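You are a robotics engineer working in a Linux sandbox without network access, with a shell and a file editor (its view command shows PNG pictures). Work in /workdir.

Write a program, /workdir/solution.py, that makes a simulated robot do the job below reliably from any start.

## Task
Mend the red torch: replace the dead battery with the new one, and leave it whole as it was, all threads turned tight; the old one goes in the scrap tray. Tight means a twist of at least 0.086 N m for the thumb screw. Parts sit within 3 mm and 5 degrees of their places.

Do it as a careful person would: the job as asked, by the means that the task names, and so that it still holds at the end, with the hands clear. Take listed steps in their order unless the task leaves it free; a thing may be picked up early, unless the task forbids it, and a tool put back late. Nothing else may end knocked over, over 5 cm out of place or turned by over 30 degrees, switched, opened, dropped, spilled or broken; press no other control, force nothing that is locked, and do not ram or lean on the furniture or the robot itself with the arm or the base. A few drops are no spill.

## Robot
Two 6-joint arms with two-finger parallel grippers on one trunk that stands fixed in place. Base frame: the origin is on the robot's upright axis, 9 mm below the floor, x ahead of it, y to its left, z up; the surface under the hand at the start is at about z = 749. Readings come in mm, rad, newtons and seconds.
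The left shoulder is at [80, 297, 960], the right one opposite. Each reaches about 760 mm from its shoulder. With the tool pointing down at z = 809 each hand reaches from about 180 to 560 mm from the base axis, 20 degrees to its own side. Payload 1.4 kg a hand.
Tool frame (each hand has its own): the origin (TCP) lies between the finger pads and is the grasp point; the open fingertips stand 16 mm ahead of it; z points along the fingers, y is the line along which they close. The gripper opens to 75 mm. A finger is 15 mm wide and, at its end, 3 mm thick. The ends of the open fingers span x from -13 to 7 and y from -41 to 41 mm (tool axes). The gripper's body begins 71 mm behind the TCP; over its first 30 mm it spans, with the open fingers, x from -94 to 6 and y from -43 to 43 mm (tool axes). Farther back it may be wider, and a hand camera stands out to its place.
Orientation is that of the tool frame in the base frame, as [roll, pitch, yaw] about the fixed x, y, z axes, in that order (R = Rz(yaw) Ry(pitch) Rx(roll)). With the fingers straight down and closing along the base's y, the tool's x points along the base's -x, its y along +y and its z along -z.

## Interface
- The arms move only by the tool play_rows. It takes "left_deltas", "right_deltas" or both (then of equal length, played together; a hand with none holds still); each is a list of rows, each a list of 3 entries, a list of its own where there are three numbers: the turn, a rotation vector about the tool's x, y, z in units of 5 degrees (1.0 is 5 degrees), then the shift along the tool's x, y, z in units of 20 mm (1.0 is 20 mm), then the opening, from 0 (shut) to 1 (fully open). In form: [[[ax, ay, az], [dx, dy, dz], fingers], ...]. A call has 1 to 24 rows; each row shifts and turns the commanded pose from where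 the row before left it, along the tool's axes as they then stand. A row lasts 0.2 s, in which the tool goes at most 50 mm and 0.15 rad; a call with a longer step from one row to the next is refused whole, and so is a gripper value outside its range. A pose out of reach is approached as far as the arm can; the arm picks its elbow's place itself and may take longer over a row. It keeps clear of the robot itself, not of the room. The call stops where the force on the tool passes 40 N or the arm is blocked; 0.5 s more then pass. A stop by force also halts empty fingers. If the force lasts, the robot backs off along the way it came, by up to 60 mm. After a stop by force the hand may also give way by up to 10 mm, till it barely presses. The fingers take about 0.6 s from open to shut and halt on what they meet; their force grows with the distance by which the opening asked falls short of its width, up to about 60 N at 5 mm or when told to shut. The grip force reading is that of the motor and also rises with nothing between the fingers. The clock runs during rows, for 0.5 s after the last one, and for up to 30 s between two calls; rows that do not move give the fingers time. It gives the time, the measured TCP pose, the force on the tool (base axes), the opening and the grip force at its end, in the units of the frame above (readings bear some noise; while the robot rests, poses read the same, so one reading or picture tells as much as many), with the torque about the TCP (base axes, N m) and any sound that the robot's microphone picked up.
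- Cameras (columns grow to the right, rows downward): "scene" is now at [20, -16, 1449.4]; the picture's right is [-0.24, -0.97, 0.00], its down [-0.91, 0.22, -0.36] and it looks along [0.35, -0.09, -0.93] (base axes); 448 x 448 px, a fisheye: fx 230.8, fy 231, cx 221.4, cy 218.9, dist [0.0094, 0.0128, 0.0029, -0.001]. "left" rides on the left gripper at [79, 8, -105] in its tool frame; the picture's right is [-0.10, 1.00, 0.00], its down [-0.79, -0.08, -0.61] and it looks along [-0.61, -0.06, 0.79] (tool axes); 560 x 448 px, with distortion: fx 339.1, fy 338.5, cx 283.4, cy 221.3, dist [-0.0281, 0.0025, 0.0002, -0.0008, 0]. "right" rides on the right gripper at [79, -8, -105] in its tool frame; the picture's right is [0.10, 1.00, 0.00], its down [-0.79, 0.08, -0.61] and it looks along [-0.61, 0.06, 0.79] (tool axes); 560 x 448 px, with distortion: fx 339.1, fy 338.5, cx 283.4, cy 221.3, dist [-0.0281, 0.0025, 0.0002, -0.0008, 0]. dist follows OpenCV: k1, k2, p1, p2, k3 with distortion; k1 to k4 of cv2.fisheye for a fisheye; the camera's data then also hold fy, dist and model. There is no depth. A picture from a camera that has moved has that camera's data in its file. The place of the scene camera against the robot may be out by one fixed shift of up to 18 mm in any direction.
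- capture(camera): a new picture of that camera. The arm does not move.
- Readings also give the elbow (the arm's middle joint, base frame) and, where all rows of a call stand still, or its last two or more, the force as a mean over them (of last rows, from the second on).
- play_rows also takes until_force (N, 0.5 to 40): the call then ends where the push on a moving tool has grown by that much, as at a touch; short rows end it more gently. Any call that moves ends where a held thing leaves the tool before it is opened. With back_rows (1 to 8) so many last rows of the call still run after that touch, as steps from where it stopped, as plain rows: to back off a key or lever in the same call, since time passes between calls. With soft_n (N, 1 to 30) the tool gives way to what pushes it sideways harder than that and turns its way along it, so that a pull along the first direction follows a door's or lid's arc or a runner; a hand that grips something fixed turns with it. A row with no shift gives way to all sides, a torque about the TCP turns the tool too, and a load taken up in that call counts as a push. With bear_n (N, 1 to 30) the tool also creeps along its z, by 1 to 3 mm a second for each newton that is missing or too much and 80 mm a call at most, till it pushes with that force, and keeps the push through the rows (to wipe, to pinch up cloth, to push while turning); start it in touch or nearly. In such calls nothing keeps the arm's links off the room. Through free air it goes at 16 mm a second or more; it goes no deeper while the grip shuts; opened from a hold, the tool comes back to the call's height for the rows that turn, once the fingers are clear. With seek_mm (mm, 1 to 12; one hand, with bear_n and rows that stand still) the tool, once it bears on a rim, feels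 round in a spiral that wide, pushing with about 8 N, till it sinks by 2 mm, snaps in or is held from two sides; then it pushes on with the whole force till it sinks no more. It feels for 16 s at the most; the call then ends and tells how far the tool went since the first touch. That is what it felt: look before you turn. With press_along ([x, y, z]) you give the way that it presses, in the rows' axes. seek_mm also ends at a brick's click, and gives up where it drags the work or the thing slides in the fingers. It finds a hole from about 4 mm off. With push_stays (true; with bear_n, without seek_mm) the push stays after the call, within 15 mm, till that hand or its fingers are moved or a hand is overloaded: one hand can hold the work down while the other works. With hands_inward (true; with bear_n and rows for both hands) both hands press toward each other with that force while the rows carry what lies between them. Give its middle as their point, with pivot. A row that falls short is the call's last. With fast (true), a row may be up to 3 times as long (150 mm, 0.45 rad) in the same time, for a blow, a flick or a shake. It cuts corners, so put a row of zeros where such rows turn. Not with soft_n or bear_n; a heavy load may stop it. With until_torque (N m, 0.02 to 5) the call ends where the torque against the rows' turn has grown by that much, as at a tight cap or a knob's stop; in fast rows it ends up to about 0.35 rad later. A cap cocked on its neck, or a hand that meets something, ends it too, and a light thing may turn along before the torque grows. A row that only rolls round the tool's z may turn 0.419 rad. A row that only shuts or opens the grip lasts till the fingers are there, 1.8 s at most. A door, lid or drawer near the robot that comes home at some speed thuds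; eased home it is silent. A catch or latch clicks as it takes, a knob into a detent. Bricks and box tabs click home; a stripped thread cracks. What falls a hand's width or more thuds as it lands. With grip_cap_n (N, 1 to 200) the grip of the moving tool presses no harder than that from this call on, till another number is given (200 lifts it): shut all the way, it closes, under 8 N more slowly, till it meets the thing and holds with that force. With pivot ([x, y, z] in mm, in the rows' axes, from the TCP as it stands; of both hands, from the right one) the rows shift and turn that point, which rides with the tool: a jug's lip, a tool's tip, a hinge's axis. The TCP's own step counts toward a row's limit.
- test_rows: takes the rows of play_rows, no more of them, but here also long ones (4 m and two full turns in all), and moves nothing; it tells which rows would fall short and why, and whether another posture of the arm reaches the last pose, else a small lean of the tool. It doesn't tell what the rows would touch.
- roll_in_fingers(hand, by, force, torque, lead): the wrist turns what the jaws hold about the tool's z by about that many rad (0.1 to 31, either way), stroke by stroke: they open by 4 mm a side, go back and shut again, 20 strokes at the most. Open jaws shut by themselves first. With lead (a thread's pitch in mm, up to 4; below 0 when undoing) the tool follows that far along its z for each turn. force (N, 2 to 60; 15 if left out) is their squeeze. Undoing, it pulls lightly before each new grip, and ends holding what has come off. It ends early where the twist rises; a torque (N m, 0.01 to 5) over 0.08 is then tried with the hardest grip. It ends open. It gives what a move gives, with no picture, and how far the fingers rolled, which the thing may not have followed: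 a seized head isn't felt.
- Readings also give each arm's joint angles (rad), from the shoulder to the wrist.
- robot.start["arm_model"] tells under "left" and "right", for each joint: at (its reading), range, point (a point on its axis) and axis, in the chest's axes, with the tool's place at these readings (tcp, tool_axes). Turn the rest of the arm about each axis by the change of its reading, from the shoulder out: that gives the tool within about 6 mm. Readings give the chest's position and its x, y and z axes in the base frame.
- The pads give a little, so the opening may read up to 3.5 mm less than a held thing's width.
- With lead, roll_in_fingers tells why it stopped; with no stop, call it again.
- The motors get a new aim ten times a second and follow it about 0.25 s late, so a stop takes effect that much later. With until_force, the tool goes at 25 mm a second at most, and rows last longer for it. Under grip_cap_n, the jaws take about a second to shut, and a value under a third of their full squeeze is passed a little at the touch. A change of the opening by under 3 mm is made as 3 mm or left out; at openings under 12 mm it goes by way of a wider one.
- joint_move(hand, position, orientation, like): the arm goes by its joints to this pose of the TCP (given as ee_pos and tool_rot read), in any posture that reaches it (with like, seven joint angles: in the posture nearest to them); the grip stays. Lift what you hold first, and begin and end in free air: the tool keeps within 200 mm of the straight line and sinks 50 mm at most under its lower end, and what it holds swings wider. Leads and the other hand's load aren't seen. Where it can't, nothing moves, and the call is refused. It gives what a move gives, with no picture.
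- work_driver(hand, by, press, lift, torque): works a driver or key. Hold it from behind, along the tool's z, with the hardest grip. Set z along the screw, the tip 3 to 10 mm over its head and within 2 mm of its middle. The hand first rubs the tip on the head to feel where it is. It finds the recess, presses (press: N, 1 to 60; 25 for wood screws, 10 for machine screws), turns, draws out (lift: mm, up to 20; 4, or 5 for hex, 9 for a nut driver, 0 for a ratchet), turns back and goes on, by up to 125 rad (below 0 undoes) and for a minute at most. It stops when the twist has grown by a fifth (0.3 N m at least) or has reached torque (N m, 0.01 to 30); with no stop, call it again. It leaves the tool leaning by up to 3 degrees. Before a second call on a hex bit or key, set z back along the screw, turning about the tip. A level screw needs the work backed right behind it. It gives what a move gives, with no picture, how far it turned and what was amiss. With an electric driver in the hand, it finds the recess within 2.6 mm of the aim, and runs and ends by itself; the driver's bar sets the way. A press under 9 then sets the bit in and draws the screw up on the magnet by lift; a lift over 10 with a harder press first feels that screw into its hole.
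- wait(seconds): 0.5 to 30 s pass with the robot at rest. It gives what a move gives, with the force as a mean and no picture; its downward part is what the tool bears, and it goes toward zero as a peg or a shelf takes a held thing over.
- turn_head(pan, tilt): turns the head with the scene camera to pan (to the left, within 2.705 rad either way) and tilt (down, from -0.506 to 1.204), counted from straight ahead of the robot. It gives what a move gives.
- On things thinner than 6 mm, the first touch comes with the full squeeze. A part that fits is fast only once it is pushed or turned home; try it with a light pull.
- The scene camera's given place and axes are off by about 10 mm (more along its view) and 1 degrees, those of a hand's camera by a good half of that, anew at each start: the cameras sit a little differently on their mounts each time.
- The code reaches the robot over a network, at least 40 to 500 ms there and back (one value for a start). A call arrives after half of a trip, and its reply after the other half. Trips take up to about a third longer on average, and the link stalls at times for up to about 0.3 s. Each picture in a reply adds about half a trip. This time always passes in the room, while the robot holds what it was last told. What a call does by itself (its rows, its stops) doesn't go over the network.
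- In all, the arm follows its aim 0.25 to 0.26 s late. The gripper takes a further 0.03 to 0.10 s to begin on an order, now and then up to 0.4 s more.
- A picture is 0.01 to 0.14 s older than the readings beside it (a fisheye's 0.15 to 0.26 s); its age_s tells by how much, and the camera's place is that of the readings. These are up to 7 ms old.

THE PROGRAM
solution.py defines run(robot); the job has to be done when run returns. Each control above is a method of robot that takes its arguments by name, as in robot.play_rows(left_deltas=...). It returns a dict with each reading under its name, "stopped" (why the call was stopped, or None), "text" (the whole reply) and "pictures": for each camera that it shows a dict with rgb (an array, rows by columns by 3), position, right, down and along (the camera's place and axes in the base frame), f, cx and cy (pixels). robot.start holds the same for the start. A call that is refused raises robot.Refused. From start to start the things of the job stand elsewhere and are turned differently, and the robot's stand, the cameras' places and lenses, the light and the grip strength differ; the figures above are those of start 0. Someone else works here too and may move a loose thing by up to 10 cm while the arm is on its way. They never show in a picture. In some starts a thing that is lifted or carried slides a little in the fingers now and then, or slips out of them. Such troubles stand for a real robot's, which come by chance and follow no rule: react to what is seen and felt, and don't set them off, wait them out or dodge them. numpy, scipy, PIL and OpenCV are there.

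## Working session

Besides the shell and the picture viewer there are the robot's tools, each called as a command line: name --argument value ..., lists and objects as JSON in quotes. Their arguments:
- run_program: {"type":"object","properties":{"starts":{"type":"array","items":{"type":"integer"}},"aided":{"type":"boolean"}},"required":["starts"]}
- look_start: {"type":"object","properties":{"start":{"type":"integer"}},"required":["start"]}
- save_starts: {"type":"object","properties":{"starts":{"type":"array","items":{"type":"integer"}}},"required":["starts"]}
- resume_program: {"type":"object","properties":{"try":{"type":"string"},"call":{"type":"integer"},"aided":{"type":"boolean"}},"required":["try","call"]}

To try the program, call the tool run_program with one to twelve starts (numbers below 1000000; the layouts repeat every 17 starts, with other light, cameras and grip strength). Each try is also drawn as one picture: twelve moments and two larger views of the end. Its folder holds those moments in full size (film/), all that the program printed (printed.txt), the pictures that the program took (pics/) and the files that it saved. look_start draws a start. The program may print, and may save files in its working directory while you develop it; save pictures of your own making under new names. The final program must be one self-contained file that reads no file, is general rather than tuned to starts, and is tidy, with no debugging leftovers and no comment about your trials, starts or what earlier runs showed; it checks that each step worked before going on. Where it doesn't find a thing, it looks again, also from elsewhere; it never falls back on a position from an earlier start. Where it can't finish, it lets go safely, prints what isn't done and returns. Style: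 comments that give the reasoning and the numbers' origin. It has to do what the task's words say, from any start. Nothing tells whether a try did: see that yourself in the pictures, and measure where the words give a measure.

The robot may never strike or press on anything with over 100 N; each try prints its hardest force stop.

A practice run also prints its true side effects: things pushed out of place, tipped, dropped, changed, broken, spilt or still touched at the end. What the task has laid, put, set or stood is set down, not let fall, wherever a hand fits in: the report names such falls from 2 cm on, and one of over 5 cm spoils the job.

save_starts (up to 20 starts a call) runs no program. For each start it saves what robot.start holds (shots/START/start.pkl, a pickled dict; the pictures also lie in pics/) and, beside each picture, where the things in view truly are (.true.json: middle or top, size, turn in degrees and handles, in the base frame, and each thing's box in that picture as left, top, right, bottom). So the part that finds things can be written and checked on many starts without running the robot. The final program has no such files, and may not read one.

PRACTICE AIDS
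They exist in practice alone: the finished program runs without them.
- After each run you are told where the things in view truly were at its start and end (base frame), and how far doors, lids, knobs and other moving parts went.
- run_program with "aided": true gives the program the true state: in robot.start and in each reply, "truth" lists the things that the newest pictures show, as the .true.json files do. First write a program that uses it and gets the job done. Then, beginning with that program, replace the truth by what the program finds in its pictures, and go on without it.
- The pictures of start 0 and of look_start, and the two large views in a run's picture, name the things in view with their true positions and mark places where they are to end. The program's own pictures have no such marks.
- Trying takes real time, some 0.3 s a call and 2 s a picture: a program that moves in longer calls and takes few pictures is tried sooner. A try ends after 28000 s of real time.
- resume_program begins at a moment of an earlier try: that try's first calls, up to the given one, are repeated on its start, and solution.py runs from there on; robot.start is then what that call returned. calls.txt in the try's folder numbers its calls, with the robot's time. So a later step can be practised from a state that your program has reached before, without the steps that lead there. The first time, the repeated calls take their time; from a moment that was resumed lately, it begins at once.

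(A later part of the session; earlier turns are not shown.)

run_program --starts '[900,901,902,903,904,905,906,907,908,909,910,911]'

```text
start 900: the program ran to its end; ended at 1040 s after 646 calls; force stops 0; side effects: none; picture: runs/108_start900/film.png
truly, at the start (base frame, mm): new battery middle [642.0, 160.0, 748.0], turned 121.0 degrees; case cover middle [450.0, 148.0, 792.0], turned -38.0 degrees; grip clip middle [452.0, 208.0, 776.0], turned -38.0 degrees; thumb screw middle [361.0, 200.0, 791.0], turned -38.0 degrees; scrap tray top [518.0, -83.0, 737.0], turned -38.0 degrees; torch body middle [450.0, 148.0, 770.0], turned -38.0 degrees; scrap tray middle [518.0, -83.0, 745.0], turned -38.0 degrees; leaflet middle [612.0, 400.0, 865.0], turned -42.0 degrees
truly, at the end (base frame, mm): case cover middle [451.0, 148.0, 792.0], turned -38.0 degrees; grip clip middle [451.0, 207.0, 776.0], turned -39.0 degrees; thumb screw middle [361.0, 200.0, 791.0], turned -176.0 degrees; thumb screw middle [473.0, 112.0, 791.0], turned -89.0 degrees; dead battery middle [518.0, -82.0, 752.0], turned -38.0 degrees; scrap tray top [518.0, -83.0, 737.0], turned -38.0 degrees; leaflet middle [612.0, 400.0, 865.0], turned -42.0 degrees; brown mailer tuck flap middle [95.0, 617.0, 734.0], turned to -0.0 degrees (shut 90.0, open 0.0); brown mailer lid middle [47.0, 556.0, 734.0], turned to -0.0 degrees (shut 90.0, open 0.0); torch body middle [450.0, 148.0, 770.0], turned -38.0 degrees; brown mailer back wall middle [-3.0, 492.0, 734.0], turned to -0.0 degrees (shut 90.0, open 0.0); leaflet middle [201.0, 776.0, 865.0], turned -38.0 degrees; brown mailer middle [-54.0, 427.0, 734.0], turned -38.0 degrees
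truly, parts that move: brown mailer tuck flap turns from 90 (shut) to 0 (open) degrees: -0 at the start, -0 to -0 on the way, -0 at the end; brown mailer lid turns from 90 (shut) to 0 (open) degrees: -0 at the start, -0 to -0 on the way, -0 at the end; brown mailer back wall turns from 90 (shut) to 0 (open) degrees: -0 at the start, -0 to -0 on the way, -0 at the end; brown mailer right lid wing turns from 90 (shut) to 0 (open) degrees: 0 at the start, 0 to 0 on the way, 0 at the end; brown mailer right inner wall turns from 90 (shut) to 0 (open) degrees: -0 at the start, -0 to -0 on the way, -0 at the end; brown mailer right wall top turns from 90 (shut) to 0 (open) degrees: -0 at the start, -0 to -0 on the way, -0 at the end; brown mailer right outer wall turns from 90 (shut) to 0 (open) degrees: -0 at the start, -0 to -0 on the way, -0 at the end; brown mailer right back ear turns from 90 (shut) to 0 (open) degrees: 0 at the start, 0 to 0 on the way, 0 at the end
Trying to fit the new battery: the jaws didn't get hold of the new battery.
The torch is mended.

start 901: the program ran to its end; ended at 1125 s after 681 calls; force stops 0; side effects: none; picture: runs/108_start901/film.png
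truly, at the start (base frame, mm): new battery middle [593.0, -122.0, 752.0], turned -117.0 degrees; case cover middle [435.0, 94.0, 797.0], turned -51.0 degrees; grip clip middle [449.0, 152.0, 781.0], turned -51.0 degrees; thumb screw middle [360.0, 163.0, 796.0], turned -51.0 degrees; thumb screw middle [450.0, 54.0, 796.0], turned -51.0 degrees; scrap tray top [452.0, -146.0, 741.0], turned -51.0 degrees; torch body middle [435.0, 94.0, 774.0], turned -51.0 degrees; scrap tray middle [452.0, -146.0, 750.0], turned -51.0 degrees; brown mailer right lid wing middle [189.0, 505.0, 739.0], turned to 0.0 degrees (shut 90.0, open 0.0); leaflet middle [687.0, 265.0, 870.0], turned -57.0 degrees
truly, at the end (base frame, mm): case cover middle [434.0, 94.0, 797.0], turned -50.0 degrees; grip clip middle [448.0, 152.0, 781.0], turned -51.0 degrees; thumb screw middle [449.0, 54.0, 796.0], turned -53.0 degrees; dead battery middle [453.0, -148.0, 757.0], turned -50.0 degrees; scrap tray top [452.0, -146.0, 741.0], turned -51.0 degrees; brown mailer right lid wing middle [189.0, 505.0, 739.0], turned to 0.0 degrees (shut 90.0, open 0.0); scrap tray middle [452.0, -146.0, 750.0], turned -51.0 degrees; brown mailer lid middle [129.0, 578.0, 739.0], turned to -0.0 degrees (shut 90.0, open 0.0); brown mailer tuck flap middle [189.0, 628.0, 739.0], turned to -0.0 degrees (shut 90.0, open 0.0); brown mailer back wall middle [66.0, 527.0, 739.0], turned to -0.0 degrees (shut 90.0, open 0.0); leaflet middle [327.0, 760.0, 870.0], turned -51.0 degrees; brown mailer middle [2.0, 474.0, 739.0], turned -51.0 degrees; torch body middle [435.0, 94.0, 774.0], turned -51.0 degrees; brown mailer left back ear middle [0.0, 605.0, 739.0], turned to 0.0 degrees (shut 90.0, open 0.0); leaflet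 middle [687.0, 265.0, 870.0], turned -57.0 degrees; brown mailer front wall middle [-62.0, 422.0, 739.0], turned to 0.0 degrees (shut 90.0, open 0.0)
truly, parts that move: brown mailer right lid wing turns from 90 (shut) to 0 (open) degrees: 0 at the start, 0 to 0 on the way, 0 at the end; brown mailer lid turns from 90 (shut) to 0 (open) degrees: -0 at the start, -0 to -0 on the way, -0 at the end; brown mailer tuck flap turns from 90 (shut) to 0 (open) degrees: -0 at the start, -0 to -0 on the way, -0 at the end; brown mailer back wall turns from 90 (shut) to 0 (open) degrees: -0 at the start, -0 to -0 on the way, -0 at the end; brown mailer left lid wing turns from 90 (shut) to 0 (open) degrees: 0 at the start, 0 to 0 on the way, 0 at the end; brown mailer right back ear turns from 90 (shut) to 0 (open) degrees: 0 at the start, 0 to 0 on the way, 0 at the end; brown mailer left back ear turns from 90 (shut) to 0 (open) degrees: 0 at the start, 0 to 0 on the way, 0 at the end; brown mailer right inner wall turns from 90 (shut) to 0 (open) degrees: -0 at the start, -0 to -0 on the way, -0 at the end
The torch is mended.

start 902: the program ran to its end; ended at 597 s after 367 calls; force stops 0; side effects: none; picture: runs/108_start902/film.png
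truly, at the start (base frame, mm): new battery middle [636.0, 26.0, 757.0], turned -160.0 degrees; case cover middle [467.0, 171.0, 801.0], turned -47.0 degrees; grip clip middle [477.0, 230.0, 785.0], turned -47.0 degrees; thumb screw middle [387.0, 235.0, 800.0], turned -47.0 degrees; scrap tray top [500.0, -67.0, 746.0], turned -47.0 degrees; torch body middle [467.0, 171.0, 779.0], turned -47.0 degrees; scrap tray middle [500.0, -67.0, 754.0], turned -47.0 degrees; leaflet middle [627.0, 430.0, 874.0], turned -44.0 degrees
truly, at the end (base frame, mm): new battery middle [438.0, 181.0, 780.0], turned -47.0 degrees; side lamp middle [505.0, 228.0, 746.0], turned -33.0 degrees; case cover middle [345.0, 84.0, 761.0], turned -47.0 degrees; battery keeper middle [408.0, 214.0, 800.0], turned -47.0 degrees; grip clip middle [355.0, 142.0, 753.0], turned -47.0 degrees; thumb screw middle [399.0, 359.0, 768.0], turned 21.0 degrees; dead battery middle [500.0, -65.0, 761.0], turned -47.0 degrees; scrap tray top [500.0, -67.0, 746.0], turned -47.0 degrees; brown mailer right lid wing middle [194.0, 565.0, 743.0], turned to 0.0 degrees (shut 90.0, open 0.0); leaflet middle [627.0, 430.0, 874.0], turned -44.0 degrees; scrap tray middle [500.0, -67.0, 754.0], turned -47.0 degrees; brown mailer lid middle [130.0, 635.0, 743.0], turned to -0.0 degrees (shut 90.0, open 0.0); brown mailer back wall middle [70.0, 579.0, 743.0], turned to -0.0 degrees (shut 90.0, open 0.0); torch body middle [471.0, 168.0, 779.0], turned -47.0 degrees; brown mailer tuck flap middle [186.0, 688.0, 743.0], turned to -0.0 degrees (shut 90.0, open 0.0); brown mailer middle [10.0, 522.0, 743.0], turned -47.0 degrees
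truly, parts that move: brown mailer lid turns from 90 (shut) to 0 (open) degrees: -0 at the start, -0 to -0 on the way, -0 at the end; brown mailer back wall turns from 90 (shut) to 0 (open) degrees: -0 at the start, -0 to -0 on the way, -0 at the end; brown mailer front wall turns from 90 (shut) to 0 (open) degrees: 0 at the start, 0 to 0 on the way, 0 at the end; brown mailer left lid wing turns from 90 (shut) to 0 (open) degrees: 0 at the start, 0 to 0 on the way, 0 at the end; brown mailer right lid wing turns from 90 (shut) to 0 (open) degrees: 0 at the start, 0 to 0 on the way, 0 at the end; brown mailer right back ear turns from 90 (shut) to 0 (open) degrees: 0 at the start, 0 to 0 on the way, 0 at the end; brown mailer tuck flap turns from 90 (shut) to 0 (open) degrees: -0 at the start, -0 to -0 on the way, -0 at the end; brown mailer right inner wall turns from 90 (shut) to 0 (open) degrees: -0 at the start, -0 to -0 on the way, -0 at the end
Trying to put the side lamp back: no hand can take the lamp from where it lies to where it has to go.
Trying to put the side lamp back: no hand can take the lamp from where it lies to where it has to go.
Trying to put the side lamp back: no hand can take the lamp from where it lies to where it has to go.
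Trying to put the side lamp back: no hand can take the lamp from where it lies to where it has to go.
Trying to put the side lamp back: no hand can take the lamp from where it lies to where it has to go.
Trying to put the side lamp back: no hand can take the lamp from where it lies to where it has to go.
Trying to put the side lamp back: no hand can take the lamp from where it lies to where it has to go.
Trying to put the side lamp back: no hand can take the lamp from where it lies to where it has to go.
Not done: put the side lamp back; put the cover back; snap the handle's clip on; put the front screw back; put the rear screw back; tighten the front screw; tighten the rear screw; leave the torch in its cradle as it lay.

start 903: the program ran to its end; ended at 1105 s after 761 calls; force stops 0; side effects: none; picture: runs/108_start903/film.png
truly, at the start (base frame, mm): new battery middle [685.0, -13.0, 749.0], turned -2.0 degrees; case cover middle [500.0, 73.0, 794.0], turned -41.0 degrees; grip clip middle [504.0, 133.0, 778.0], turned -41.0 degrees; thumb screw middle [414.0, 130.0, 793.0], turned -41.0 degrees; thumb screw middle [520.0, 36.0, 793.0], turned -41.0 degrees; scrap tray top [555.0, -161.0, 738.0], turned -41.0 degrees; torch body middle [500.0, 73.0, 771.0], turned -41.0 degrees; brown mailer right inner wall middle [149.0, 257.0, 736.0], turned to -0.0 degrees (shut 90.0, open 0.0); scrap tray middle [555.0, -161.0, 747.0], turned -41.0 degrees; brown mailer right lid wing middle [191.0, 439.0, 736.0], turned to 0.0 degrees (shut 90.0, open 0.0); leaflet middle [707.0, 242.0, 867.0], turned -51.0 degrees
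truly, at the end (base frame, mm): case cover middle [500.0, 73.0, 794.0], turned -42.0 degrees; grip clip middle [505.0, 133.0, 778.0], turned -42.0 degrees; thumb screw middle [414.0, 130.0, 793.0], turned -173.0 degrees; thumb screw middle [520.0, 36.0, 793.0], turned -47.0 degrees; dead battery middle [556.0, -163.0, 754.0], turned -41.0 degrees; scrap tray top [555.0, -161.0, 738.0], turned -41.0 degrees; brown mailer right lid wing middle [191.0, 439.0, 736.0], turned to 0.0 degrees (shut 90.0, open 0.0); brown mailer tuck flap middle [171.0, 561.0, 736.0], turned to -0.0 degrees (shut 90.0, open 0.0); brown mailer lid middle [119.0, 502.0, 736.0], turned to -0.0 degrees (shut 90.0, open 0.0); brown mailer right inner wall middle [149.0, 257.0, 736.0], turned to -0.0 degrees (shut 90.0, open 0.0); leaflet middle [285.0, 714.0, 867.0], turned -41.0 degrees; brown mailer left back ear middle [-12.0, 508.0, 736.0], turned to 0.0 degrees (shut 90.0, open 0.0); scrap tray middle [555.0, -161.0, 747.0], turned -41.0 degrees; brown mailer front wall middle [-44.0, 317.0, 736.0], turned to 0.0 degrees (shut 90.0, open 0.0)
truly, parts that move: brown mailer right inner wall turns from 90 (shut) to 0 (open) degrees: -0 at the start, -0 to -0 on the way, -0 at the end; brown mailer right lid wing turns from 90 (shut) to 0 (open) degrees: 0 at the start, 0 to 0 on the way, 0 at the end; brown mailer tuck flap turns from 90 (shut) to 0 (open) degrees: -0 at the start, -0 to -0 on the way, -0 at the end; brown mailer lid turns from 90 (shut) to 0 (open) degrees: -0 at the start, -0 to -0 on the way, -0 at the end; brown mailer left lid wing turns from 90 (shut) to 0 (open) degrees: 0 at the start, 0 to 0 on the way, 0 at the end; brown mailer left back ear turns from 90 (shut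) to 0 (open) degrees: 0 at the start, 0 to 0 on the way, 0 at the end; brown mailer front wall turns from 90 (shut) to 0 (open) degrees: 0 at the start, 0 to 0 on the way, 0 at the end; brown mailer right wall top turns from 90 (shut) to 0 (open) degrees: -0 at the start, -0 to -0 on the way, -0 at the end
Trying to take the side lamp out: the left arm stopped in row 5 (left hand): the held thing left the tool; the commanded pose is now the measured one.
The torch is mended.

start 904: the program ran to its end; ended at 1122 s after 625 calls; force stops 0; side effects: none; picture: runs/108_start904/film.png
truly, at the start (base frame, mm): new battery middle [609.0, 179.0, 763.0], turned -48.0 degrees; case cover middle [464.0, 163.0, 807.0], turned -42.0 degrees; grip clip middle [469.0, 223.0, 791.0], turned -42.0 degrees; thumb screw middle [378.0, 220.0, 806.0], turned -42.0 degrees; thumb screw middle [484.0, 126.0, 806.0], turned -42.0 degrees; scrap tray top [517.0, -71.0, 752.0], turned -42.0 degrees; torch body middle [464.0, 163.0, 784.0], turned -42.0 degrees; scrap tray middle [517.0, -71.0, 760.0], turned -42.0 degrees; leaflet middle [713.0, 353.0, 880.0], turned -41.0 degrees
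truly, at the end (base frame, mm): case cover middle [463.0, 163.0, 807.0], turned -42.0 degrees; grip clip middle [468.0, 223.0, 791.0], turned -41.0 degrees; thumb screw middle [377.0, 220.0, 806.0], turned -139.0 degrees; thumb screw middle [483.0, 126.0, 806.0], turned -103.0 degrees; dead battery middle [518.0, -70.0, 767.0], turned -42.0 degrees; scrap tray top [517.0, -71.0, 752.0], turned -42.0 degrees; brown mailer right lid wing middle [158.0, 532.0, 749.0], turned to 0.0 degrees (shut 90.0, open 0.0); brown mailer lid middle [87.0, 596.0, 749.0], turned to -0.0 degrees (shut 90.0, open 0.0); brown mailer tuck flap middle [139.0, 653.0, 749.0], turned to -0.0 degrees (shut 90.0, open 0.0); brown mailer back wall middle [33.0, 535.0, 749.0], turned to -0.0 degrees (shut 90.0, open 0.0); torch body middle [463.0, 163.0, 784.0], turned -42.0 degrees; brown mailer middle [-23.0, 473.0, 749.0], turned -42.0 degrees; leaflet middle [255.0, 805.0, 880.0], turned -42.0 degrees; scrap tray middle [517.0, -71.0, 760.0], turned -42.0 degrees; leaflet middle [713.0, 353.0, 880.0], turned -41.0 degrees; brown mailer left lid wing middle [16.0, 659.0, 749.0], turned to 0.0 degrees (shut 90.0, open 0.0)
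truly, parts that move: brown mailer lid turns from 90 (shut) to 0 (open) degrees: -0 at the start, -0 to -0 on the way, -0 at the end; brown mailer tuck flap turns from 90 (shut) to 0 (open) degrees: -0 at the start, -0 to -0 on the way, -0 at the end; brown mailer back wall turns from 90 (shut) to 0 (open) degrees: -0 at the start, -0 to -0 on the way, -0 at the end; brown mailer left lid wing turns from 90 (shut) to 0 (open) degrees: 0 at the start, 0 to 0 on the way, 0 at the end; brown mailer right lid wing turns from 90 (shut) to 0 (open) degrees: 0 at the start, 0 to 0 on the way, 0 at the end; brown mailer right inner wall turns from 90 (shut) to 0 (open) degrees: -0 at the start, -0 to -0 on the way, -0 at the end; brown mailer right wall top turns from 90 (shut) to 0 (open) degrees: -0 at the start, -0 to -0 on the way, -0 at the end; brown mailer right outer wall turns from 90 (shut) to 0 (open) degrees: -0 at the start, -0 to -0 on the way, -0 at the end
The torch is mended.

start 905: the program ran to its end; ended at 919 s after 626 calls; force stops 0; side effects: none; picture: runs/108_start905/film.png
truly, at the start (base frame, mm): new battery middle [581.0, -5.0, 752.0], turned 52.0 degrees; case cover middle [421.0, 136.0, 796.0], turned -46.0 degrees; grip clip middle [430.0, 195.0, 780.0], turned -46.0 degrees; thumb screw middle [340.0, 200.0, 795.0], turned -46.0 degrees; thumb screw middle [438.0, 97.0, 795.0], turned -46.0 degrees; scrap tray top [456.0, -102.0, 741.0], turned -46.0 degrees; torch body middle [421.0, 136.0, 774.0], turned -46.0 degrees; scrap tray middle [456.0, -102.0, 749.0], turned -46.0 degrees
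truly, at the end (base frame, mm): case cover middle [421.0, 137.0, 796.0], turned -46.0 degrees; grip clip middle [430.0, 195.0, 780.0], turned -46.0 degrees; thumb screw middle [438.0, 98.0, 795.0], turned -167.0 degrees; dead battery middle [456.0, -100.0, 756.0], turned -47.0 degrees; scrap tray top [456.0, -102.0, 741.0], turned -46.0 degrees; brown mailer right lid wing middle [144.0, 527.0, 738.0], turned to 0.0 degrees (shut 90.0, open 0.0); scrap tray middle [456.0, -102.0, 749.0], turned -46.0 degrees; brown mailer lid middle [78.0, 596.0, 738.0], turned to -0.0 degrees (shut 90.0, open 0.0); brown mailer tuck flap middle [134.0, 650.0, 738.0], turned to -0.0 degrees (shut 90.0, open 0.0); brown mailer back wall middle [20.0, 540.0, 738.0], turned to -0.0 degrees (shut 90.0, open 0.0); torch body middle [421.0, 137.0, 774.0], turned -46.0 degrees; leaflet middle [262.0, 792.0, 870.0], turned -46.0 degrees; brown mailer middle [-40.0, 482.0, 738.0], turned -46.0 degrees; brown mailer left lid wing middle [12.0, 664.0, 738.0], turned to 0.0 degrees (shut 90.0, open 0.0)
truly, parts that move: brown mailer tuck flap turns from 90 (shut) to 0 (open) degrees: -0 at the start, -0 to -0 on the way, -0 at the end; brown mailer lid turns from 90 (shut) to 0 (open) degrees: -0 at the start, -0 to -0 on the way, -0 at the end; brown mailer back wall turns from 90 (shut) to 0 (open) degrees: -0 at the start, -0 to -0 on the way, -0 at the end; brown mailer right lid wing turns from 90 (shut) to 0 (open) degrees: 0 at the start, 0 to 0 on the way, 0 at the end; brown mailer right inner wall turns from 90 (shut) to 0 (open) degrees: -0 at the start, -0 to -0 on the way, -0 at the end; brown mailer right back ear turns from 90 (shut) to 0 (open) degrees: 0 at the start, 0 to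 0 on the way, 0 at the end; brown mailer front wall turns from 90 (shut) to 0 (open) degrees: 0 at the start, 0 to 0 on the way, 0 at the end; brown mailer left lid wing turns from 90 (shut) to 0 (open) degrees: 0 at the start, 0 to 0 on the way, 0 at the end
The torch is mended.

start 906: the program ran to its end; ended at 1146 s after 709 calls; force stops 0; side effects: none; picture: runs/108_start906/film.png
truly, at the start (base frame, mm): new battery middle [649.0, 103.0, 747.0], turned 139.0 degrees; case cover middle [395.0, 186.0, 791.0], turned -40.0 degrees; grip clip middle [398.0, 245.0, 775.0], turned -40.0 degrees; thumb screw middle [308.0, 239.0, 790.0], turned -40.0 degrees; thumb screw middle [417.0, 149.0, 790.0], turned -40.0 degrees; scrap tray top [533.0, 21.0, 736.0], turned 24.0 degrees; torch body middle [395.0, 186.0, 769.0], turned -40.0 degrees; leaflet middle [510.0, 438.0, 865.0], turned -51.0 degrees; scrap tray middle [533.0, 21.0, 744.0], turned 24.0 degrees
truly, at the end (base frame, mm): case cover middle [395.0, 186.0, 791.0], turned -40.0 degrees; grip clip middle [398.0, 245.0, 775.0], turned -40.0 degrees; thumb screw middle [416.0, 149.0, 790.0], turned -167.0 degrees; dead battery middle [531.0, 21.0, 751.0], turned 23.0 degrees; scrap tray top [533.0, 21.0, 736.0], turned 24.0 degrees; leaflet middle [510.0, 438.0, 865.0], turned -51.0 degrees; torch body middle [395.0, 186.0, 769.0], turned -40.0 degrees; brown mailer tuck flap middle [52.0, 663.0, 733.0], turned to -0.0 degrees (shut 90.0, open 0.0); brown mailer lid middle [2.0, 603.0, 733.0], turned to -0.0 degrees (shut 90.0, open 0.0); scrap tray middle [533.0, 21.0, 744.0], turned 24.0 degrees; brown mailer back wall middle [-50.0, 540.0, 733.0], turned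 to -0.0 degrees (shut 90.0, open 0.0)
truly, parts that move: brown mailer right lid wing turns from 90 (shut) to 0 (open) degrees: 0 at the start, 0 to 0 on the way, 0 at the end; brown mailer tuck flap turns from 90 (shut) to 0 (open) degrees: -0 at the start, -0 to -0 on the way, -0 at the end; brown mailer lid turns from 90 (shut) to 0 (open) degrees: -0 at the start, -0 to -0 on the way, -0 at the end; brown mailer back wall turns from 90 (shut) to 0 (open) degrees: -0 at the start, -0 to -0 on the way, -0 at the end; brown mailer right front ear turns from 90 (shut) to 0 (open) degrees: -0 at the start, -0 to -0 on the way, -0 at the end; brown mailer front wall turns from 90 (shut) to 0 (open) degrees: 0 at the start, 0 to 0 on the way, 0 at the end; brown mailer left lid wing turns from 90 (shut) to 0 (open) degrees: 0 at the start, 0 to 0 on the way, 0 at the end; brown mailer right inner wall turns from 90 (shut) to 0 (open) degrees: -0 at the start, -0 to -0 on the way, -0 at the end
Trying to lift the cover off: the left arm stopped in row 1 (left hand): the held thing left the tool; the commanded pose is now the measured one.
The torch is mended.

start 907: the program ran to its end; ended at 1012 s after 640 calls; force stops 0; side effects: none; picture: runs/108_start907/film.png
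truly, at the start (base frame, mm): new battery middle [613.0, 79.0, 747.0], turned -63.0 degrees; case cover middle [405.0, 107.0, 791.0], turned -48.0 degrees; grip clip middle [416.0, 166.0, 775.0], turned -48.0 degrees; thumb screw middle [326.0, 173.0, 790.0], turned -48.0 degrees; thumb screw middle [421.0, 68.0, 790.0], turned -48.0 degrees; scrap tray top [435.0, -132.0, 736.0], turned -48.0 degrees; torch body middle [405.0, 107.0, 768.0], turned -48.0 degrees; scrap tray middle [435.0, -132.0, 744.0], turned -48.0 degrees; leaflet middle [601.0, 364.0, 864.0], turned -51.0 degrees
truly, at the end (base frame, mm): case cover middle [404.0, 108.0, 791.0], turned -47.0 degrees; grip clip middle [415.0, 166.0, 775.0], turned -47.0 degrees; thumb screw middle [325.0, 173.0, 790.0], turned -153.0 degrees; thumb screw middle [421.0, 68.0, 790.0], turned -179.0 degrees; dead battery middle [436.0, -132.0, 751.0], turned -47.0 degrees; scrap tray top [435.0, -132.0, 736.0], turned -48.0 degrees; scrap tray middle [435.0, -132.0, 744.0], turned -48.0 degrees; brown mailer right lid wing middle [137.0, 505.0, 733.0], turned to 0.0 degrees (shut 90.0, open 0.0); leaflet middle [601.0, 364.0, 864.0], turned -51.0 degrees; brown mailer tuck flap middle [130.0, 627.0, 733.0], turned to -0.0 degrees (shut 90.0, open 0.0); brown mailer lid middle [73.0, 575.0, 733.0], turned to -0.0 degrees (shut 90.0, open 0.0); leaflet middle [261.0, 767.0, 864.0], turned -48.0 degrees; brown mailer back wall middle [13.0, 520.0, 733.0], turned to -0.0 degrees (shut 90.0, open 0.0); torch body middle [404.0, 107.0, 768.0], turned -48.0 degrees; brown mailer middle [-48.0, 464.0, 733.0], turned -48.0 degrees; brown mailer left lid wing middle [9.0, 645.0, 733.0], turned to 0.0 degrees (shut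 90.0, open 0.0)
truly, parts that move: brown mailer tuck flap turns from 90 (shut) to 0 (open) degrees: -0 at the start, -0 to -0 on the way, -0 at the end; brown mailer lid turns from 90 (shut) to 0 (open) degrees: -0 at the start, -0 to -0 on the way, -0 at the end; brown mailer back wall turns from 90 (shut) to 0 (open) degrees: -0 at the start, -0 to -0 on the way, -0 at the end; brown mailer left lid wing turns from 90 (shut) to 0 (open) degrees: 0 at the start, 0 to 0 on the way, 0 at the end; brown mailer right lid wing turns from 90 (shut) to 0 (open) degrees: 0 at the start, 0 to 0 on the way, 0 at the end; brown mailer right inner wall turns from 90 (shut) to 0 (open) degrees: -0 at the start, -0 to -0 on the way, -0 at the end; brown mailer right back ear turns from 90 (shut) to 0 (open) degrees: 0 at the start, 0 to 0 on the way, 0 at the end; brown mailer front wall turns from 90 (shut) to 0 (open) degrees: 0 at the start, 0 to 0 on the way, 0 at the end
The torch is mended.

start 908: the program ran to its end; ended at 1047 s after 698 calls; force stops 0; side effects: none; picture: runs/108_start908/film.png
truly, at the start (base frame, mm): new battery middle [569.0, -100.0, 755.0], turned -81.0 degrees; case cover middle [427.0, 72.0, 799.0], turned -45.0 degrees; grip clip middle [436.0, 131.0, 783.0], turned -45.0 degrees; thumb screw middle [345.0, 134.0, 798.0], turned -45.0 degrees; thumb screw middle [445.0, 33.0, 798.0], turned -45.0 degrees; scrap tray top [465.0, -166.0, 744.0], turned -45.0 degrees; torch body middle [427.0, 72.0, 777.0], turned -45.0 degrees; scrap tray middle [465.0, -166.0, 752.0], turned -45.0 degrees; leaflet middle [616.0, 268.0, 873.0], turned -57.0 degrees
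truly, at the end (base frame, mm): case cover middle [427.0, 72.0, 799.0], turned -46.0 degrees; grip clip middle [436.0, 131.0, 783.0], turned -46.0 degrees; thumb screw middle [444.0, 34.0, 798.0], turned -79.0 degrees; dead battery middle [466.0, -169.0, 759.0], turned -46.0 degrees; scrap tray top [465.0, -166.0, 744.0], turned -45.0 degrees; brown mailer tuck flap middle [134.0, 582.0, 741.0], turned to -0.0 degrees (shut 90.0, open 0.0); leaflet middle [260.0, 726.0, 873.0], turned -45.0 degrees; brown mailer lid middle [79.0, 527.0, 741.0], turned to -0.0 degrees (shut 90.0, open 0.0); leaflet middle [616.0, 268.0, 873.0], turned -57.0 degrees; brown mailer back wall middle [21.0, 470.0, 741.0], turned to -0.0 degrees (shut 90.0, open 0.0); scrap tray middle [465.0, -166.0, 752.0], turned -45.0 degrees; brown mailer left lid wing middle [12.0, 595.0, 741.0], turned to 0.0 degrees (shut 90.0, open 0.0); brown mailer middle [-38.0, 412.0, 741.0], turned -45.0 degrees; torch body middle [427.0, 72.0, 777.0], turned -46.0 degrees
truly, parts that move: brown mailer tuck flap turns from 90 (shut) to 0 (open) degrees: -0 at the start, -0 to -0 on the way, -0 at the end; brown mailer lid turns from 90 (shut) to 0 (open) degrees: -0 at the start, -0 to -0 on the way, -0 at the end; brown mailer back wall turns from 90 (shut) to 0 (open) degrees: -0 at the start, -0 to -0 on the way, -0 at the end; brown mailer left lid wing turns from 90 (shut) to 0 (open) degrees: 0 at the start, 0 to 0 on the way, 0 at the end; brown mailer right lid wing turns from 90 (shut) to 0 (open) degrees: 0 at the start, 0 to 0 on the way, 0 at the end; brown mailer right inner wall turns from 90 (shut) to 0 (open) degrees: -0 at the start, -0 to -0 on the way, -0 at the end; brown mailer right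 back ear turns from 90 (shut) to 0 (open) degrees: 0 at the start, 0 to 0 on the way, 0 at the end; brown mailer front wall turns from 90 (shut) to 0 (open) degrees: 0 at the start, 0 to 0 on the way, 0 at the end
The torch is mended.

start 909: the program ran to its end; ended at 1205 s after 652 calls; force stops 0; side effects: none; picture: runs/108_start909/film.png
truly, at the start (base frame, mm): new battery middle [467.0, 218.0, 749.0], turned -5.0 degrees; case cover middle [386.0, 132.0, 794.0], turned -44.0 degrees; grip clip middle [393.0, 191.0, 778.0], turned -44.0 degrees; thumb screw middle [302.0, 192.0, 793.0], turned -44.0 degrees; thumb screw middle [405.0, 94.0, 793.0], turned -44.0 degrees; scrap tray top [581.0, -4.0, 738.0], turned -3.0 degrees; torch body middle [386.0, 132.0, 771.0], turned -44.0 degrees; leaflet middle [603.0, 346.0, 867.0], turned -47.0 degrees; scrap tray middle [581.0, -4.0, 747.0], turned -3.0 degrees
truly, at the end (base frame, mm): case cover middle [385.0, 132.0, 794.0], turned -44.0 degrees; grip clip middle [393.0, 191.0, 778.0], turned -44.0 degrees; thumb screw middle [404.0, 94.0, 793.0], turned -135.0 degrees; dead battery middle [578.0, -5.0, 753.0], turned -3.0 degrees; scrap tray top [581.0, -4.0, 738.0], turned -3.0 degrees; leaflet middle [603.0, 346.0, 867.0], turned -47.0 degrees; torch body middle [386.0, 132.0, 771.0], turned -44.0 degrees; brown mailer tuck flap middle [77.0, 632.0, 736.0], turned to -0.0 degrees (shut 90.0, open 0.0); brown mailer lid middle [23.0, 576.0, 736.0], turned to -0.0 degrees (shut 90.0, open 0.0); leaflet middle [198.0, 781.0, 867.0], turned -44.0 degrees; brown mailer back wall middle [-33.0, 517.0, 736.0], turned to -0.0 degrees (shut 90.0, open 0.0); scrap tray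 middle [581.0, -4.0, 747.0], turned -3.0 degrees
truly, parts that move: brown mailer tuck flap turns from 90 (shut) to 0 (open) degrees: -0 at the start, -0 to -0 on the way, -0 at the end; brown mailer lid turns from 90 (shut) to 0 (open) degrees: -0 at the start, -0 to -0 on the way, -0 at the end; brown mailer back wall turns from 90 (shut) to 0 (open) degrees: -0 at the start, -0 to -0 on the way, -0 at the end; brown mailer right lid wing turns from 90 (shut) to 0 (open) degrees: 0 at the start, 0 to 0 on the way, 0 at the end; brown mailer front wall turns from 90 (shut) to 0 (open) degrees: 0 at the start, 0 to 0 on the way, 0 at the end; brown mailer left lid wing turns from 90 (shut) to 0 (open) degrees: 0 at the start, 0 to 0 on the way, 0 at the end
The torch is mended.

start 910: the program ran to its end; ended at 1206 s after 673 calls; force stops 0; side effects: none; picture: runs/108_start910/film.png
truly, at the start (base frame, mm): new battery middle [558.0, -87.0, 747.0], turned 80.0 degrees; case cover middle [398.0, 102.0, 792.0], turned -51.0 degrees; grip clip middle [412.0, 160.0, 776.0], turned -51.0 degrees; thumb screw middle [323.0, 172.0, 791.0], turned -51.0 degrees; thumb screw middle [412.0, 62.0, 791.0], turned -51.0 degrees; scrap tray top [414.0, -138.0, 736.0], turned -51.0 degrees; torch body middle [398.0, 102.0, 769.0], turned -51.0 degrees; scrap tray middle [414.0, -138.0, 745.0], turned -51.0 degrees; leaflet middle [606.0, 300.0, 865.0], turned -37.0 degrees
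truly, at the end (base frame, mm): case cover middle [397.0, 102.0, 792.0], turned -51.0 degrees; grip clip middle [411.0, 160.0, 776.0], turned -51.0 degrees; thumb screw middle [411.0, 62.0, 791.0], turned 180.0 degrees; dead battery middle [414.0, -136.0, 752.0], turned -52.0 degrees; scrap tray top [414.0, -138.0, 736.0], turned -51.0 degrees; scrap tray middle [414.0, -138.0, 745.0], turned -51.0 degrees; brown mailer right lid wing middle [154.0, 514.0, 734.0], turned to 0.0 degrees (shut 90.0, open 0.0); leaflet middle [606.0, 300.0, 865.0], turned -37.0 degrees; brown mailer tuck flap middle [154.0, 637.0, 734.0], turned to -0.0 degrees (shut 90.0, open 0.0); brown mailer lid middle [94.0, 588.0, 734.0], turned to -0.0 degrees (shut 90.0, open 0.0); leaflet middle [293.0, 769.0, 865.0], turned -51.0 degrees; brown mailer back wall middle [31.0, 537.0, 734.0], turned to -0.0 degrees (shut 90.0, open 0.0); torch body middle [397.0, 102.0, 769.0], turned -51.0 degrees; brown mailer middle [-33.0, 484.0, 734.0], turned -51.0 degrees; brown mailer left lid wing middle [34.0, 662.0, 734.0], turned to 0.0 degrees (shut 90.0, open 0.0)
truly, parts that move: brown mailer tuck flap turns from 90 (shut) to 0 (open) degrees: -0 at the start, -0 to -0 on the way, -0 at the end; brown mailer lid turns from 90 (shut) to 0 (open) degrees: -0 at the start, -0 to -0 on the way, -0 at the end; brown mailer back wall turns from 90 (shut) to 0 (open) degrees: -0 at the start, -0 to -0 on the way, -0 at the end; brown mailer left lid wing turns from 90 (shut) to 0 (open) degrees: 0 at the start, 0 to 0 on the way, 0 at the end; brown mailer right lid wing turns from 90 (shut) to 0 (open) degrees: 0 at the start, 0 to 0 on the way, 0 at the end; brown mailer right inner wall turns from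 90 (shut) to 0 (open) degrees: -0 at the start, -0 to -0 on the way, -0 at the end; brown mailer right back ear turns from 90 (shut) to 0 (open) degrees: 0 at the start, 0 to 0 on the way, 0 at the end; brown mailer front wall turns from 90 (shut) to 0 (open) degrees: 0 at the start, 0 to 0 on the way, 0 at the end
Trying to put the rear screw back: the left arm stopped in row 8 (left hand): the held thing left the tool; the commanded pose is now the measured one.
The torch is mended.

start 911: the program ran to its end; ended at 1108 s after 732 calls; force stops 0; side effects: none; picture: runs/108_start911/film.png
truly, at the start (base frame, mm): new battery middle [633.0, -301.0, 757.0], turned -145.0 degrees; case cover middle [451.0, -87.0, 802.0], turned -84.0 degrees; grip clip middle [495.0, -46.0, 786.0], turned -84.0 degrees; thumb screw middle [426.0, 13.0, 801.0], turned -84.0 degrees; scrap tray top [333.0, -297.0, 746.0], turned -84.0 degrees; scrap tray middle [333.0, -297.0, 755.0], turned -84.0 degrees; brown mailer right outer wall middle [311.0, 355.0, 744.0], turned to -0.0 degrees (shut 90.0, open 0.0); brown mailer middle [299.0, 469.0, 744.0], turned -84.0 degrees; brown mailer right wall top middle [314.0, 320.0, 744.0], turned to -0.0 degrees (shut 90.0, open 0.0); brown mailer right front ear middle [228.0, 359.0, 744.0], turned to -0.0 degrees (shut 90.0, open 0.0); brown mailer right back ear middle [391.0, 376.0, 744.0], turned to 0.0 degrees (shut 90.0, open 0.0); brown mailer front wall middle [217.0, 460.0, 744.0], turned to 0.0 degrees (shut 90.0, open 0.0); brown mailer right inner wall middle [318.0, 286.0, 744.0], turned to -0.0 degrees (shut 90.0, open 0.0); brown mailer back wall middle [382.0, 478.0, 744.0], turned to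 -0.0 degrees (shut 90.0, open 0.0); torch body middle [451.0, -87.0, 779.0], turned -84.0 degrees; brown mailer right lid wing middle [472.0, 392.0, 744.0], turned to 0.0 degrees (shut 90.0, open 0.0)
truly, at the end (base frame, mm): case cover middle [451.0, -87.0, 802.0], turned -84.0 degrees; grip clip middle [494.0, -46.0, 786.0], turned -84.0 degrees; thumb screw middle [425.0, 13.0, 801.0], turned -8.0 degrees; thumb screw middle [440.0, -128.0, 801.0], turned -171.0 degrees; dead battery middle [330.0, -300.0, 761.0], turned -84.0 degrees; scrap tray top [333.0, -297.0, 746.0], turned -84.0 degrees; scrap tray middle [333.0, -297.0, 755.0], turned -84.0 degrees; brown mailer middle [299.0, 469.0, 744.0], turned -84.0 degrees; brown mailer right outer wall middle [311.0, 355.0, 744.0], turned to -0.0 degrees (shut 90.0, open 0.0); brown mailer right back ear middle [391.0, 376.0, 744.0], turned to 0.0 degrees (shut 90.0, open 0.0); brown mailer back wall middle [382.0, 478.0, 744.0], turned to -0.0 degrees (shut 90.0, open 0.0); brown mailer right wall top middle [314.0, 320.0, 744.0], turned to -0.0 degrees (shut 90.0, open 0.0); brown mailer right front ear middle [228.0, 359.0, 744.0], turned to -0.0 degrees (shut 90.0, open 0.0); brown mailer front wall middle [217.0, 460.0, 744.0], turned to 0.0 degrees (shut 90.0, open 0.0); brown mailer right inner wall middle [318.0, 286.0, 744.0], turned to -0.0 degrees (shut 90.0, open 0.0); brown mailer right lid wing middle [472.0, 392.0, 744.0], turned to 0.0 degrees (shut 90.0, open 0.0)
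truly, parts that move: brown mailer right outer wall turns from 90 (shut) to 0 (open) degrees: -0 at the start, -0 to -0 on the way, -0 at the end; brown mailer right wall top turns from 90 (shut) to 0 (open) degrees: -0 at the start, -0 to -0 on the way, -0 at the end; brown mailer right front ear turns from 90 (shut) to 0 (open) degrees: -0 at the start, -0 to -0 on the way, -0 at the end; brown mailer right back ear turns from 90 (shut) to 0 (open) degrees: 0 at the start, 0 to 0 on the way, 0 at the end; brown mailer front wall turns from 90 (shut) to 0 (open) degrees: 0 at the start, 0 to 0 on the way, 0 at the end; brown mailer right inner wall turns from 90 (shut) to 0 (open) degrees: -0 at the start, -0 to -0 on the way, -0 at the end; brown mailer back wall turns from 90 (shut) to 0 (open) degrees: -0 at the start, -0 to -0 on the way, -0 at the end; brown mailer right lid wing turns from 90 (shut) to 0 (open) degrees: 0 at the start, 0 to 0 on the way, 0 at the end
The torch is mended.
```

```bash
cd /workdir && cat src/60*.py; sed -n '/^def fetch/,/^def [a-z_]*(.*$/p' src/70*.py | head -5
```

```text
# ---------------------------------------------------------------------------------------------
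# Planning which hand takes a part how, and where it puts it
# ---------------------------------------------------------------------------------------------

RELEASE = 14  # the jaws open by this much to let go: 7 mm a side clear the arm's sway on the way up


class Move(NamedTuple):
    arm: Arm
    reach: np.ndarray  # the tool in the part's frame before the jaws shut
    grasp: np.ndarray  # and once they have turned the part square to them
    goal: np.ndarray
    part: Part  # as it lies
    jaws: float  # their opening while they reach for it


# The ways to hold a battery, as turns that bring the jaws' line to y: across its width, across a
# diagonal (33 degrees from that), across its thickness, and that also when it stands on end.
# With each goes the roll that takes it past its next tipping point on the way to lying flat.
HOLDS = ([(np.eye(4), 0), (turn("x", 180), -66)]
         + [(turn("x", s * roll), -s * tip) for roll, tip in ((33, 10), (90, 48), (147, 34)) for s in BOTH]
         + [(turn("y", s * 90) @ turn("x", 90), -60) for s in BOTH])


def as_it_lies(name, T):
    """A part the way it offers itself to the jaws at the pose T, its own frame in that one's, and
    the roll with which to set it down."""
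    part, (hold, tip) = PARTS[name], max(HOLDS, key=lambda way: way[0][2, :3] @ T[2, :3])
    if not tip:
        return part, hold, tip
    posture = standing(part.shape, hold)
    _, y, z = apply(posture, part.shape.solids[0].points).T
    posture = shift(0, -(y.min() + y.max()) / 2) @ posture
    shape = Shape([solid for solid in placed(part.shape, posture) if solid.outline])
    widest = min(z[y > y.max() - 1].max(), z[y < y.min() + 1].max())
    return part._replace(shape=shape, width=np.ptp(y), grip=(0, widest - 7), offsets=(0,)), posture, tip


def grasp_pose(part, yaw, pitch, offset=0, skew=0, roll=0):
    x, z = part.grip
    z = max(z, 1.5 + 5.8 * np.sin(abs(pitch) * DEG))  # a leaning fingertip has one corner lower
    # A leaning pad trails behind its tip, so the tip goes that much further.
    ahead = min(part.shape.points[:, 2].max() - z, 20) / 2 * np.tan(pitch * DEG) - offset
    return (shift(x, 0, z) @ turn("z", yaw) @ shift(ahead) @ turn("x", roll) @ pointing(skew, pitch)
            @ shift(0, 0, -TIP))


def free_places(rig, name, kept):
    """Poses on the bare bench where a part has room all round, the best in each 6 cm square and
    30 degrees, and what each costs. 'kept' are outlines that had better stay free."""
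    belief = rig.belief
    x, y, yaw = (a.ravel() for a in np.meshgrid(range(-380, 260, 20), range(-270, 180, 20), range(0, 360, 15)))
    poses = np.array([turn("z", a) for a in yaw])
    poses[:, 0, 3], poses[:, 1, 3] = x, y
    skin = belief.skin(name, name)
    skin = skin[np.unique(np.floor(skin[:, :2] / 12), axis=0, return_index=True)[1]]
    outlines = apply(poses, skin)
    taken = [apply(inv(T), shape.skin) for shape, T in Space(rig, [name]).things]
    room, spare = (rig.bench.clearance(outlines, np.vstack(taken + more)).min(1) for more in ([], kept))
    cost = norm(np.c_[x, y] - PARTS[name].parking) / 200 + np.abs(wrap(yaw)) / 360
    cost += ramp(room, 40, 18) + 3 * (spare < 25)
    # No hand gets close to a leaflet or within 20 cm of the trunk, so a place well away from both is better.
    from_trunk = [norm(np.c_[x, y] - arm.shoulder[:2]) for arm in rig.arms]
    from_trunk.append((belief.value["cradle"] @ poses)[:, 0, 3])
    cost += 2 * ramp(rig.bench.from_leaflets(outlines).min(1), 110, 20) + 2 * ramp(np.min(from_trunk, axis=0), 330, 230)
    order = np.argsort(cost)
    order = order[room[order] > 18]
    best = order[np.unique(np.c_[x // 60, y // 60, yaw // 30][order], axis=0, return_index=True)[1]]
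    return poses[best], cost[best]


def cheapest_chain(cost, at_start, at_goal, clear):
    """Moves (from a row, by a column, to a row) that lead from a start to a goal, if there are any.
    The rows of 'cost' are places and its columns grasps. Whether the hand is 'clear' is slow to
    test, so it is tested only along the cheapest chain, till one passes."""
    cost, clear = cost.copy(), functools.lru_cache(maxsize=None)(clear)
    while True:
        to_go = np.where(at_goal, 0, np.inf)
        for _ in range(4):
            arriving = cost + np.where(at_start, np.inf, to_go)[:, None]
            leaving = cost + arriving.min(0)
            to_go = np.where(at_goal, 0, leaving.min(1))
        row, chain = to_go[at_start].argmin(), []
        while np.isfinite(to_go[row]) and not at_goal[row]:
            column = leaving[row].argmin()
            chain.append((row, column, arriving[:, column].argmin()))
            row = chain[-1][2]
        blocked = [(row, column) for a, column, b in chain for row in (a, b) if not clear(row, column)]
        if not blocked:
            return chain
        cost[tuple(zip(*blocked))] = np.inf


def plan(rig, name, goals=None, care=1, without=(), moved=np.eye(4), snug=False):
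    """The cheapest chain of moves that takes a part to one of the goals, or with none given to a
    free place. Where one grasp can't serve both ends, the part is set down on the way and taken
    anew. 'care' weighs how much an upright, central grasp matters at the goal. 'without' names
    things that will be out of the way, and 'moved' is how the part will have been dragged by then.
    With 'snug' the fingertips may brush the part's neighbours."""
    belief = rig.belief
    here, seated = moved @ belief.pose(name), belief.rides_on(name, ["body"])
    free, free_cost = free_places(rig, name, rig.bench.kept if goals is None else [])
    part, posture, tip = as_it_lies(name, here)
    if tip and goals is not None:
        raise Trouble(f"the {name} has tipped over")
    # Narrow jaws come down on the torch's rim, where wide ones might shut on its walls.
    here, jaws = here @ inv(posture), round(part.width + 10) if snug or seated else wide_open(part)
    places = free @ standing(part.shape, turn("x", tip)) if tip else free
    places = places if goals is None else np.concatenate([places, goals])

    # Columns are grasps. Rows are places, the first of them being the ways to reach for the part.
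    styles = list(itertools.product((0, 180), (*range(0, 57, 4), -10, -20), part.offsets[:1 if seated else None]))
    best = 0
    if seated and "battery" in name:  # a hand that leans back leaves the bulkhead to the other one
        styles, best = [(0, pitch, 0) for pitch in range(12, 57, 4)], 24
    askew = [(0, 0)] if seated else list(itertools.product(range(-30, 31, 10), (0, -10, 10)))
    reaches = np.array([[grasp_pose(part, *style, *way) for style in styles] for way in askew])
    grasps = reaches[askew.index((0, 0))]
    tools = np.concatenate([here @ reaches, places[:, None] @ grasps])
    row = np.arange(len(tools))
    at_start, given = row < len(askew), row >= len(askew) + len(free)
    at_goal = ~at_start if goals is None else given
    awkward = np.array([max((pitch - best) / 50, (best - pitch) / 20) + offset / 30 for _, pitch, offset in styles])
    extra = np.r_[np.abs(askew) @ [1 / 7, 1 / 4], free_cost, np.zeros(given.sum())]
    cost = 0.5 + extra[:, None] + np.select([given, at_start & seated], [care, 8], 1)[:, None] * awkward
    room = np.hstack([arm.room(tools) for arm in rig.arms])
    # The limits are known to about a centimetre. An arm that has met one keeps further from them.
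    wary = np.repeat([1 + min(arm.shortfalls, 3) for arm in rig.arms], len(styles))
    cost = np.where(room > -4, np.tile(cost, 2) + 2 * wary ** 2 * ramp(room, 6 + 6 * wary, -4), np.inf)
    # At the torch the left hand comes from behind, where neither reflector nor handle hides its work.
    cost[given & (care > 1) | at_start & seated, len(styles):] += 6

    space = Space(rig, [name, *without])

    def clear(row, column):
        """Whether the hand has room. The fingers need 4 mm, the gripper's body with its longer lever 12."""
        arm = rig.arms[column // len(styles)]
        T = tools[row, column % len(styles)]
        points = hand_points(arm.hand, jaws if at_start[row] else round(part.width + (0 if tip else RELEASE)))
        X, above_tips = apply(T, points), points[:, 2] < 0
        nested = given[row] or at_start[row] and (seated or snug)
        return (X[above_tips, 2].min() > 6
                and arm.apart(T, rest_pose(rig.other(arm))) > norm(part.shape.points).max() - 10
                and space.gap(X[above_tips | (not nested)]) > (-2 if snug and at_start[row] else 4)
                and space.gap(X[points[:, 2] < -70]) > (4 if snug else 12) and X[:, 0].max() < WALL_X + 10 * snug
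                and (not at_start[row] or part.shape.gap(apply(inv(here), X)) > 2))

    chain = cheapest_chain(cost, at_start, at_goal, clear)
    if not chain and snug:
        raise Trouble(f"no hand can take the {name} from where it is to where it has to go")
    if not chain:
        return plan(rig, name, goals, care, without, moved, True)
    dev_say("plan", name, *[(rig.arms[c // len(styles)].hand, styles[c % len(styles)], askew[a] if at_start[a] else '', round(room[a, c]), ff(to_vector(places[b - len(askew)])[[0, 1, 5]], 0)) for a, c, b in chain])  #DEV
    moves = []
    for a, column, b in chain:
        hand, style = divmod(column, len(styles))
        reach, grasp = inv(posture) @ [reaches[a, style] if at_start[a] else grasps[style], grasps[style]]
        moves.append(Move(rig.arms[hand], reach, grasp, places[b - len(askew)] @ posture, part, jaws))
    return moves


def wide_open(part):
    return min(round(1.4 * part.width + 16), FULL_OPENING)


def drags(rig, name):
    """Ways to drag a loose part into the open and toward the middle of an arm's reach, some 43 cm
    from its shoulder, the best first: the arm, its pose with the fingertips on the part, the shift."""
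    belief, space, corners = rig.belief, Space(rig, [name]), PARTS[name].shape.solids[0].points
    here, skin, size = belief.pose(name), belief.skin(name, "cradle"), np.ptp(corners, axis=0)
    postures = np.array([pointing(yaw, lean) @ turn("z", roll) @ shift(0, 0, -TIP)
                         for yaw in range(0, 360, 15) for lean in (0, 20, 40, 55, 62) for roll in (0, 90, -90)])

    def gain(step):
        rubbing = min(space.gap(skin), 4) - min(space.gap(skin + share * step) for share in (0.2, 0.5, 1))
        far = min(abs(norm((here[:3, 3] + step - arm.shoulder)[:2]) - 430) for arm in rig.arms)
        room = min(space.gap(skin + step), space.gap(skin + step + 25 * UP))  # the torch's handle overhangs the bench
        return room - 10 * max(rubbing, 0) - 200 * rig.bench.cluttered(skin + step).mean() - (far / 30) ** 2

    def ways(step):
        # A part follows straightest when pulled near its leading edge, but nearer than its height it may tip.
        x, y, _ = corners.mean(0) + np.maximum(size / 2 - size[2], 0) * (unit(step) @ here[:3, :3])
        poses = shift(*apply(here, (x, y, size[2]))) @ postures
        for arm in rig.arms:
            # As a last resort, this may use up the margin that the limits have.
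            for T, room in zip(poses, np.minimum(arm.room(poses), arm.room(shift(*step) @ poses)) + 14):
                X = apply(T, hand_points(arm.hand, 0))
                if room > 0 and X[:, 2].min() > 4 and space.gap(np.vstack([X, X + step])) > 3:
                    yield min(room, 30) + min(space.gap(X), 10) - 8 * T[2, 2], (arm, T, shift(*step))

    steps = [(turn("z", yaw) @ shift(way))[:3, 3] for way in (40, 70) for yaw in range(0, 360, 15)]
    for gained, step in ranked((gain(step) - gain(0 * step), step) for step in steps):
        if gained > -15:
            yield from (way for _, way in ranked(ways(step))[:1])
def fetch(rig, name, goals=None, care=1, unseat=take_hold):
    """Takes a part up, by way of other places if need be, so that it can go to one of the goals.
    Returns that last move. 'unseat' takes it out of the torch."""
    for _ in range(6):
        move, *more = reach_for(rig, name, goals, care)
```

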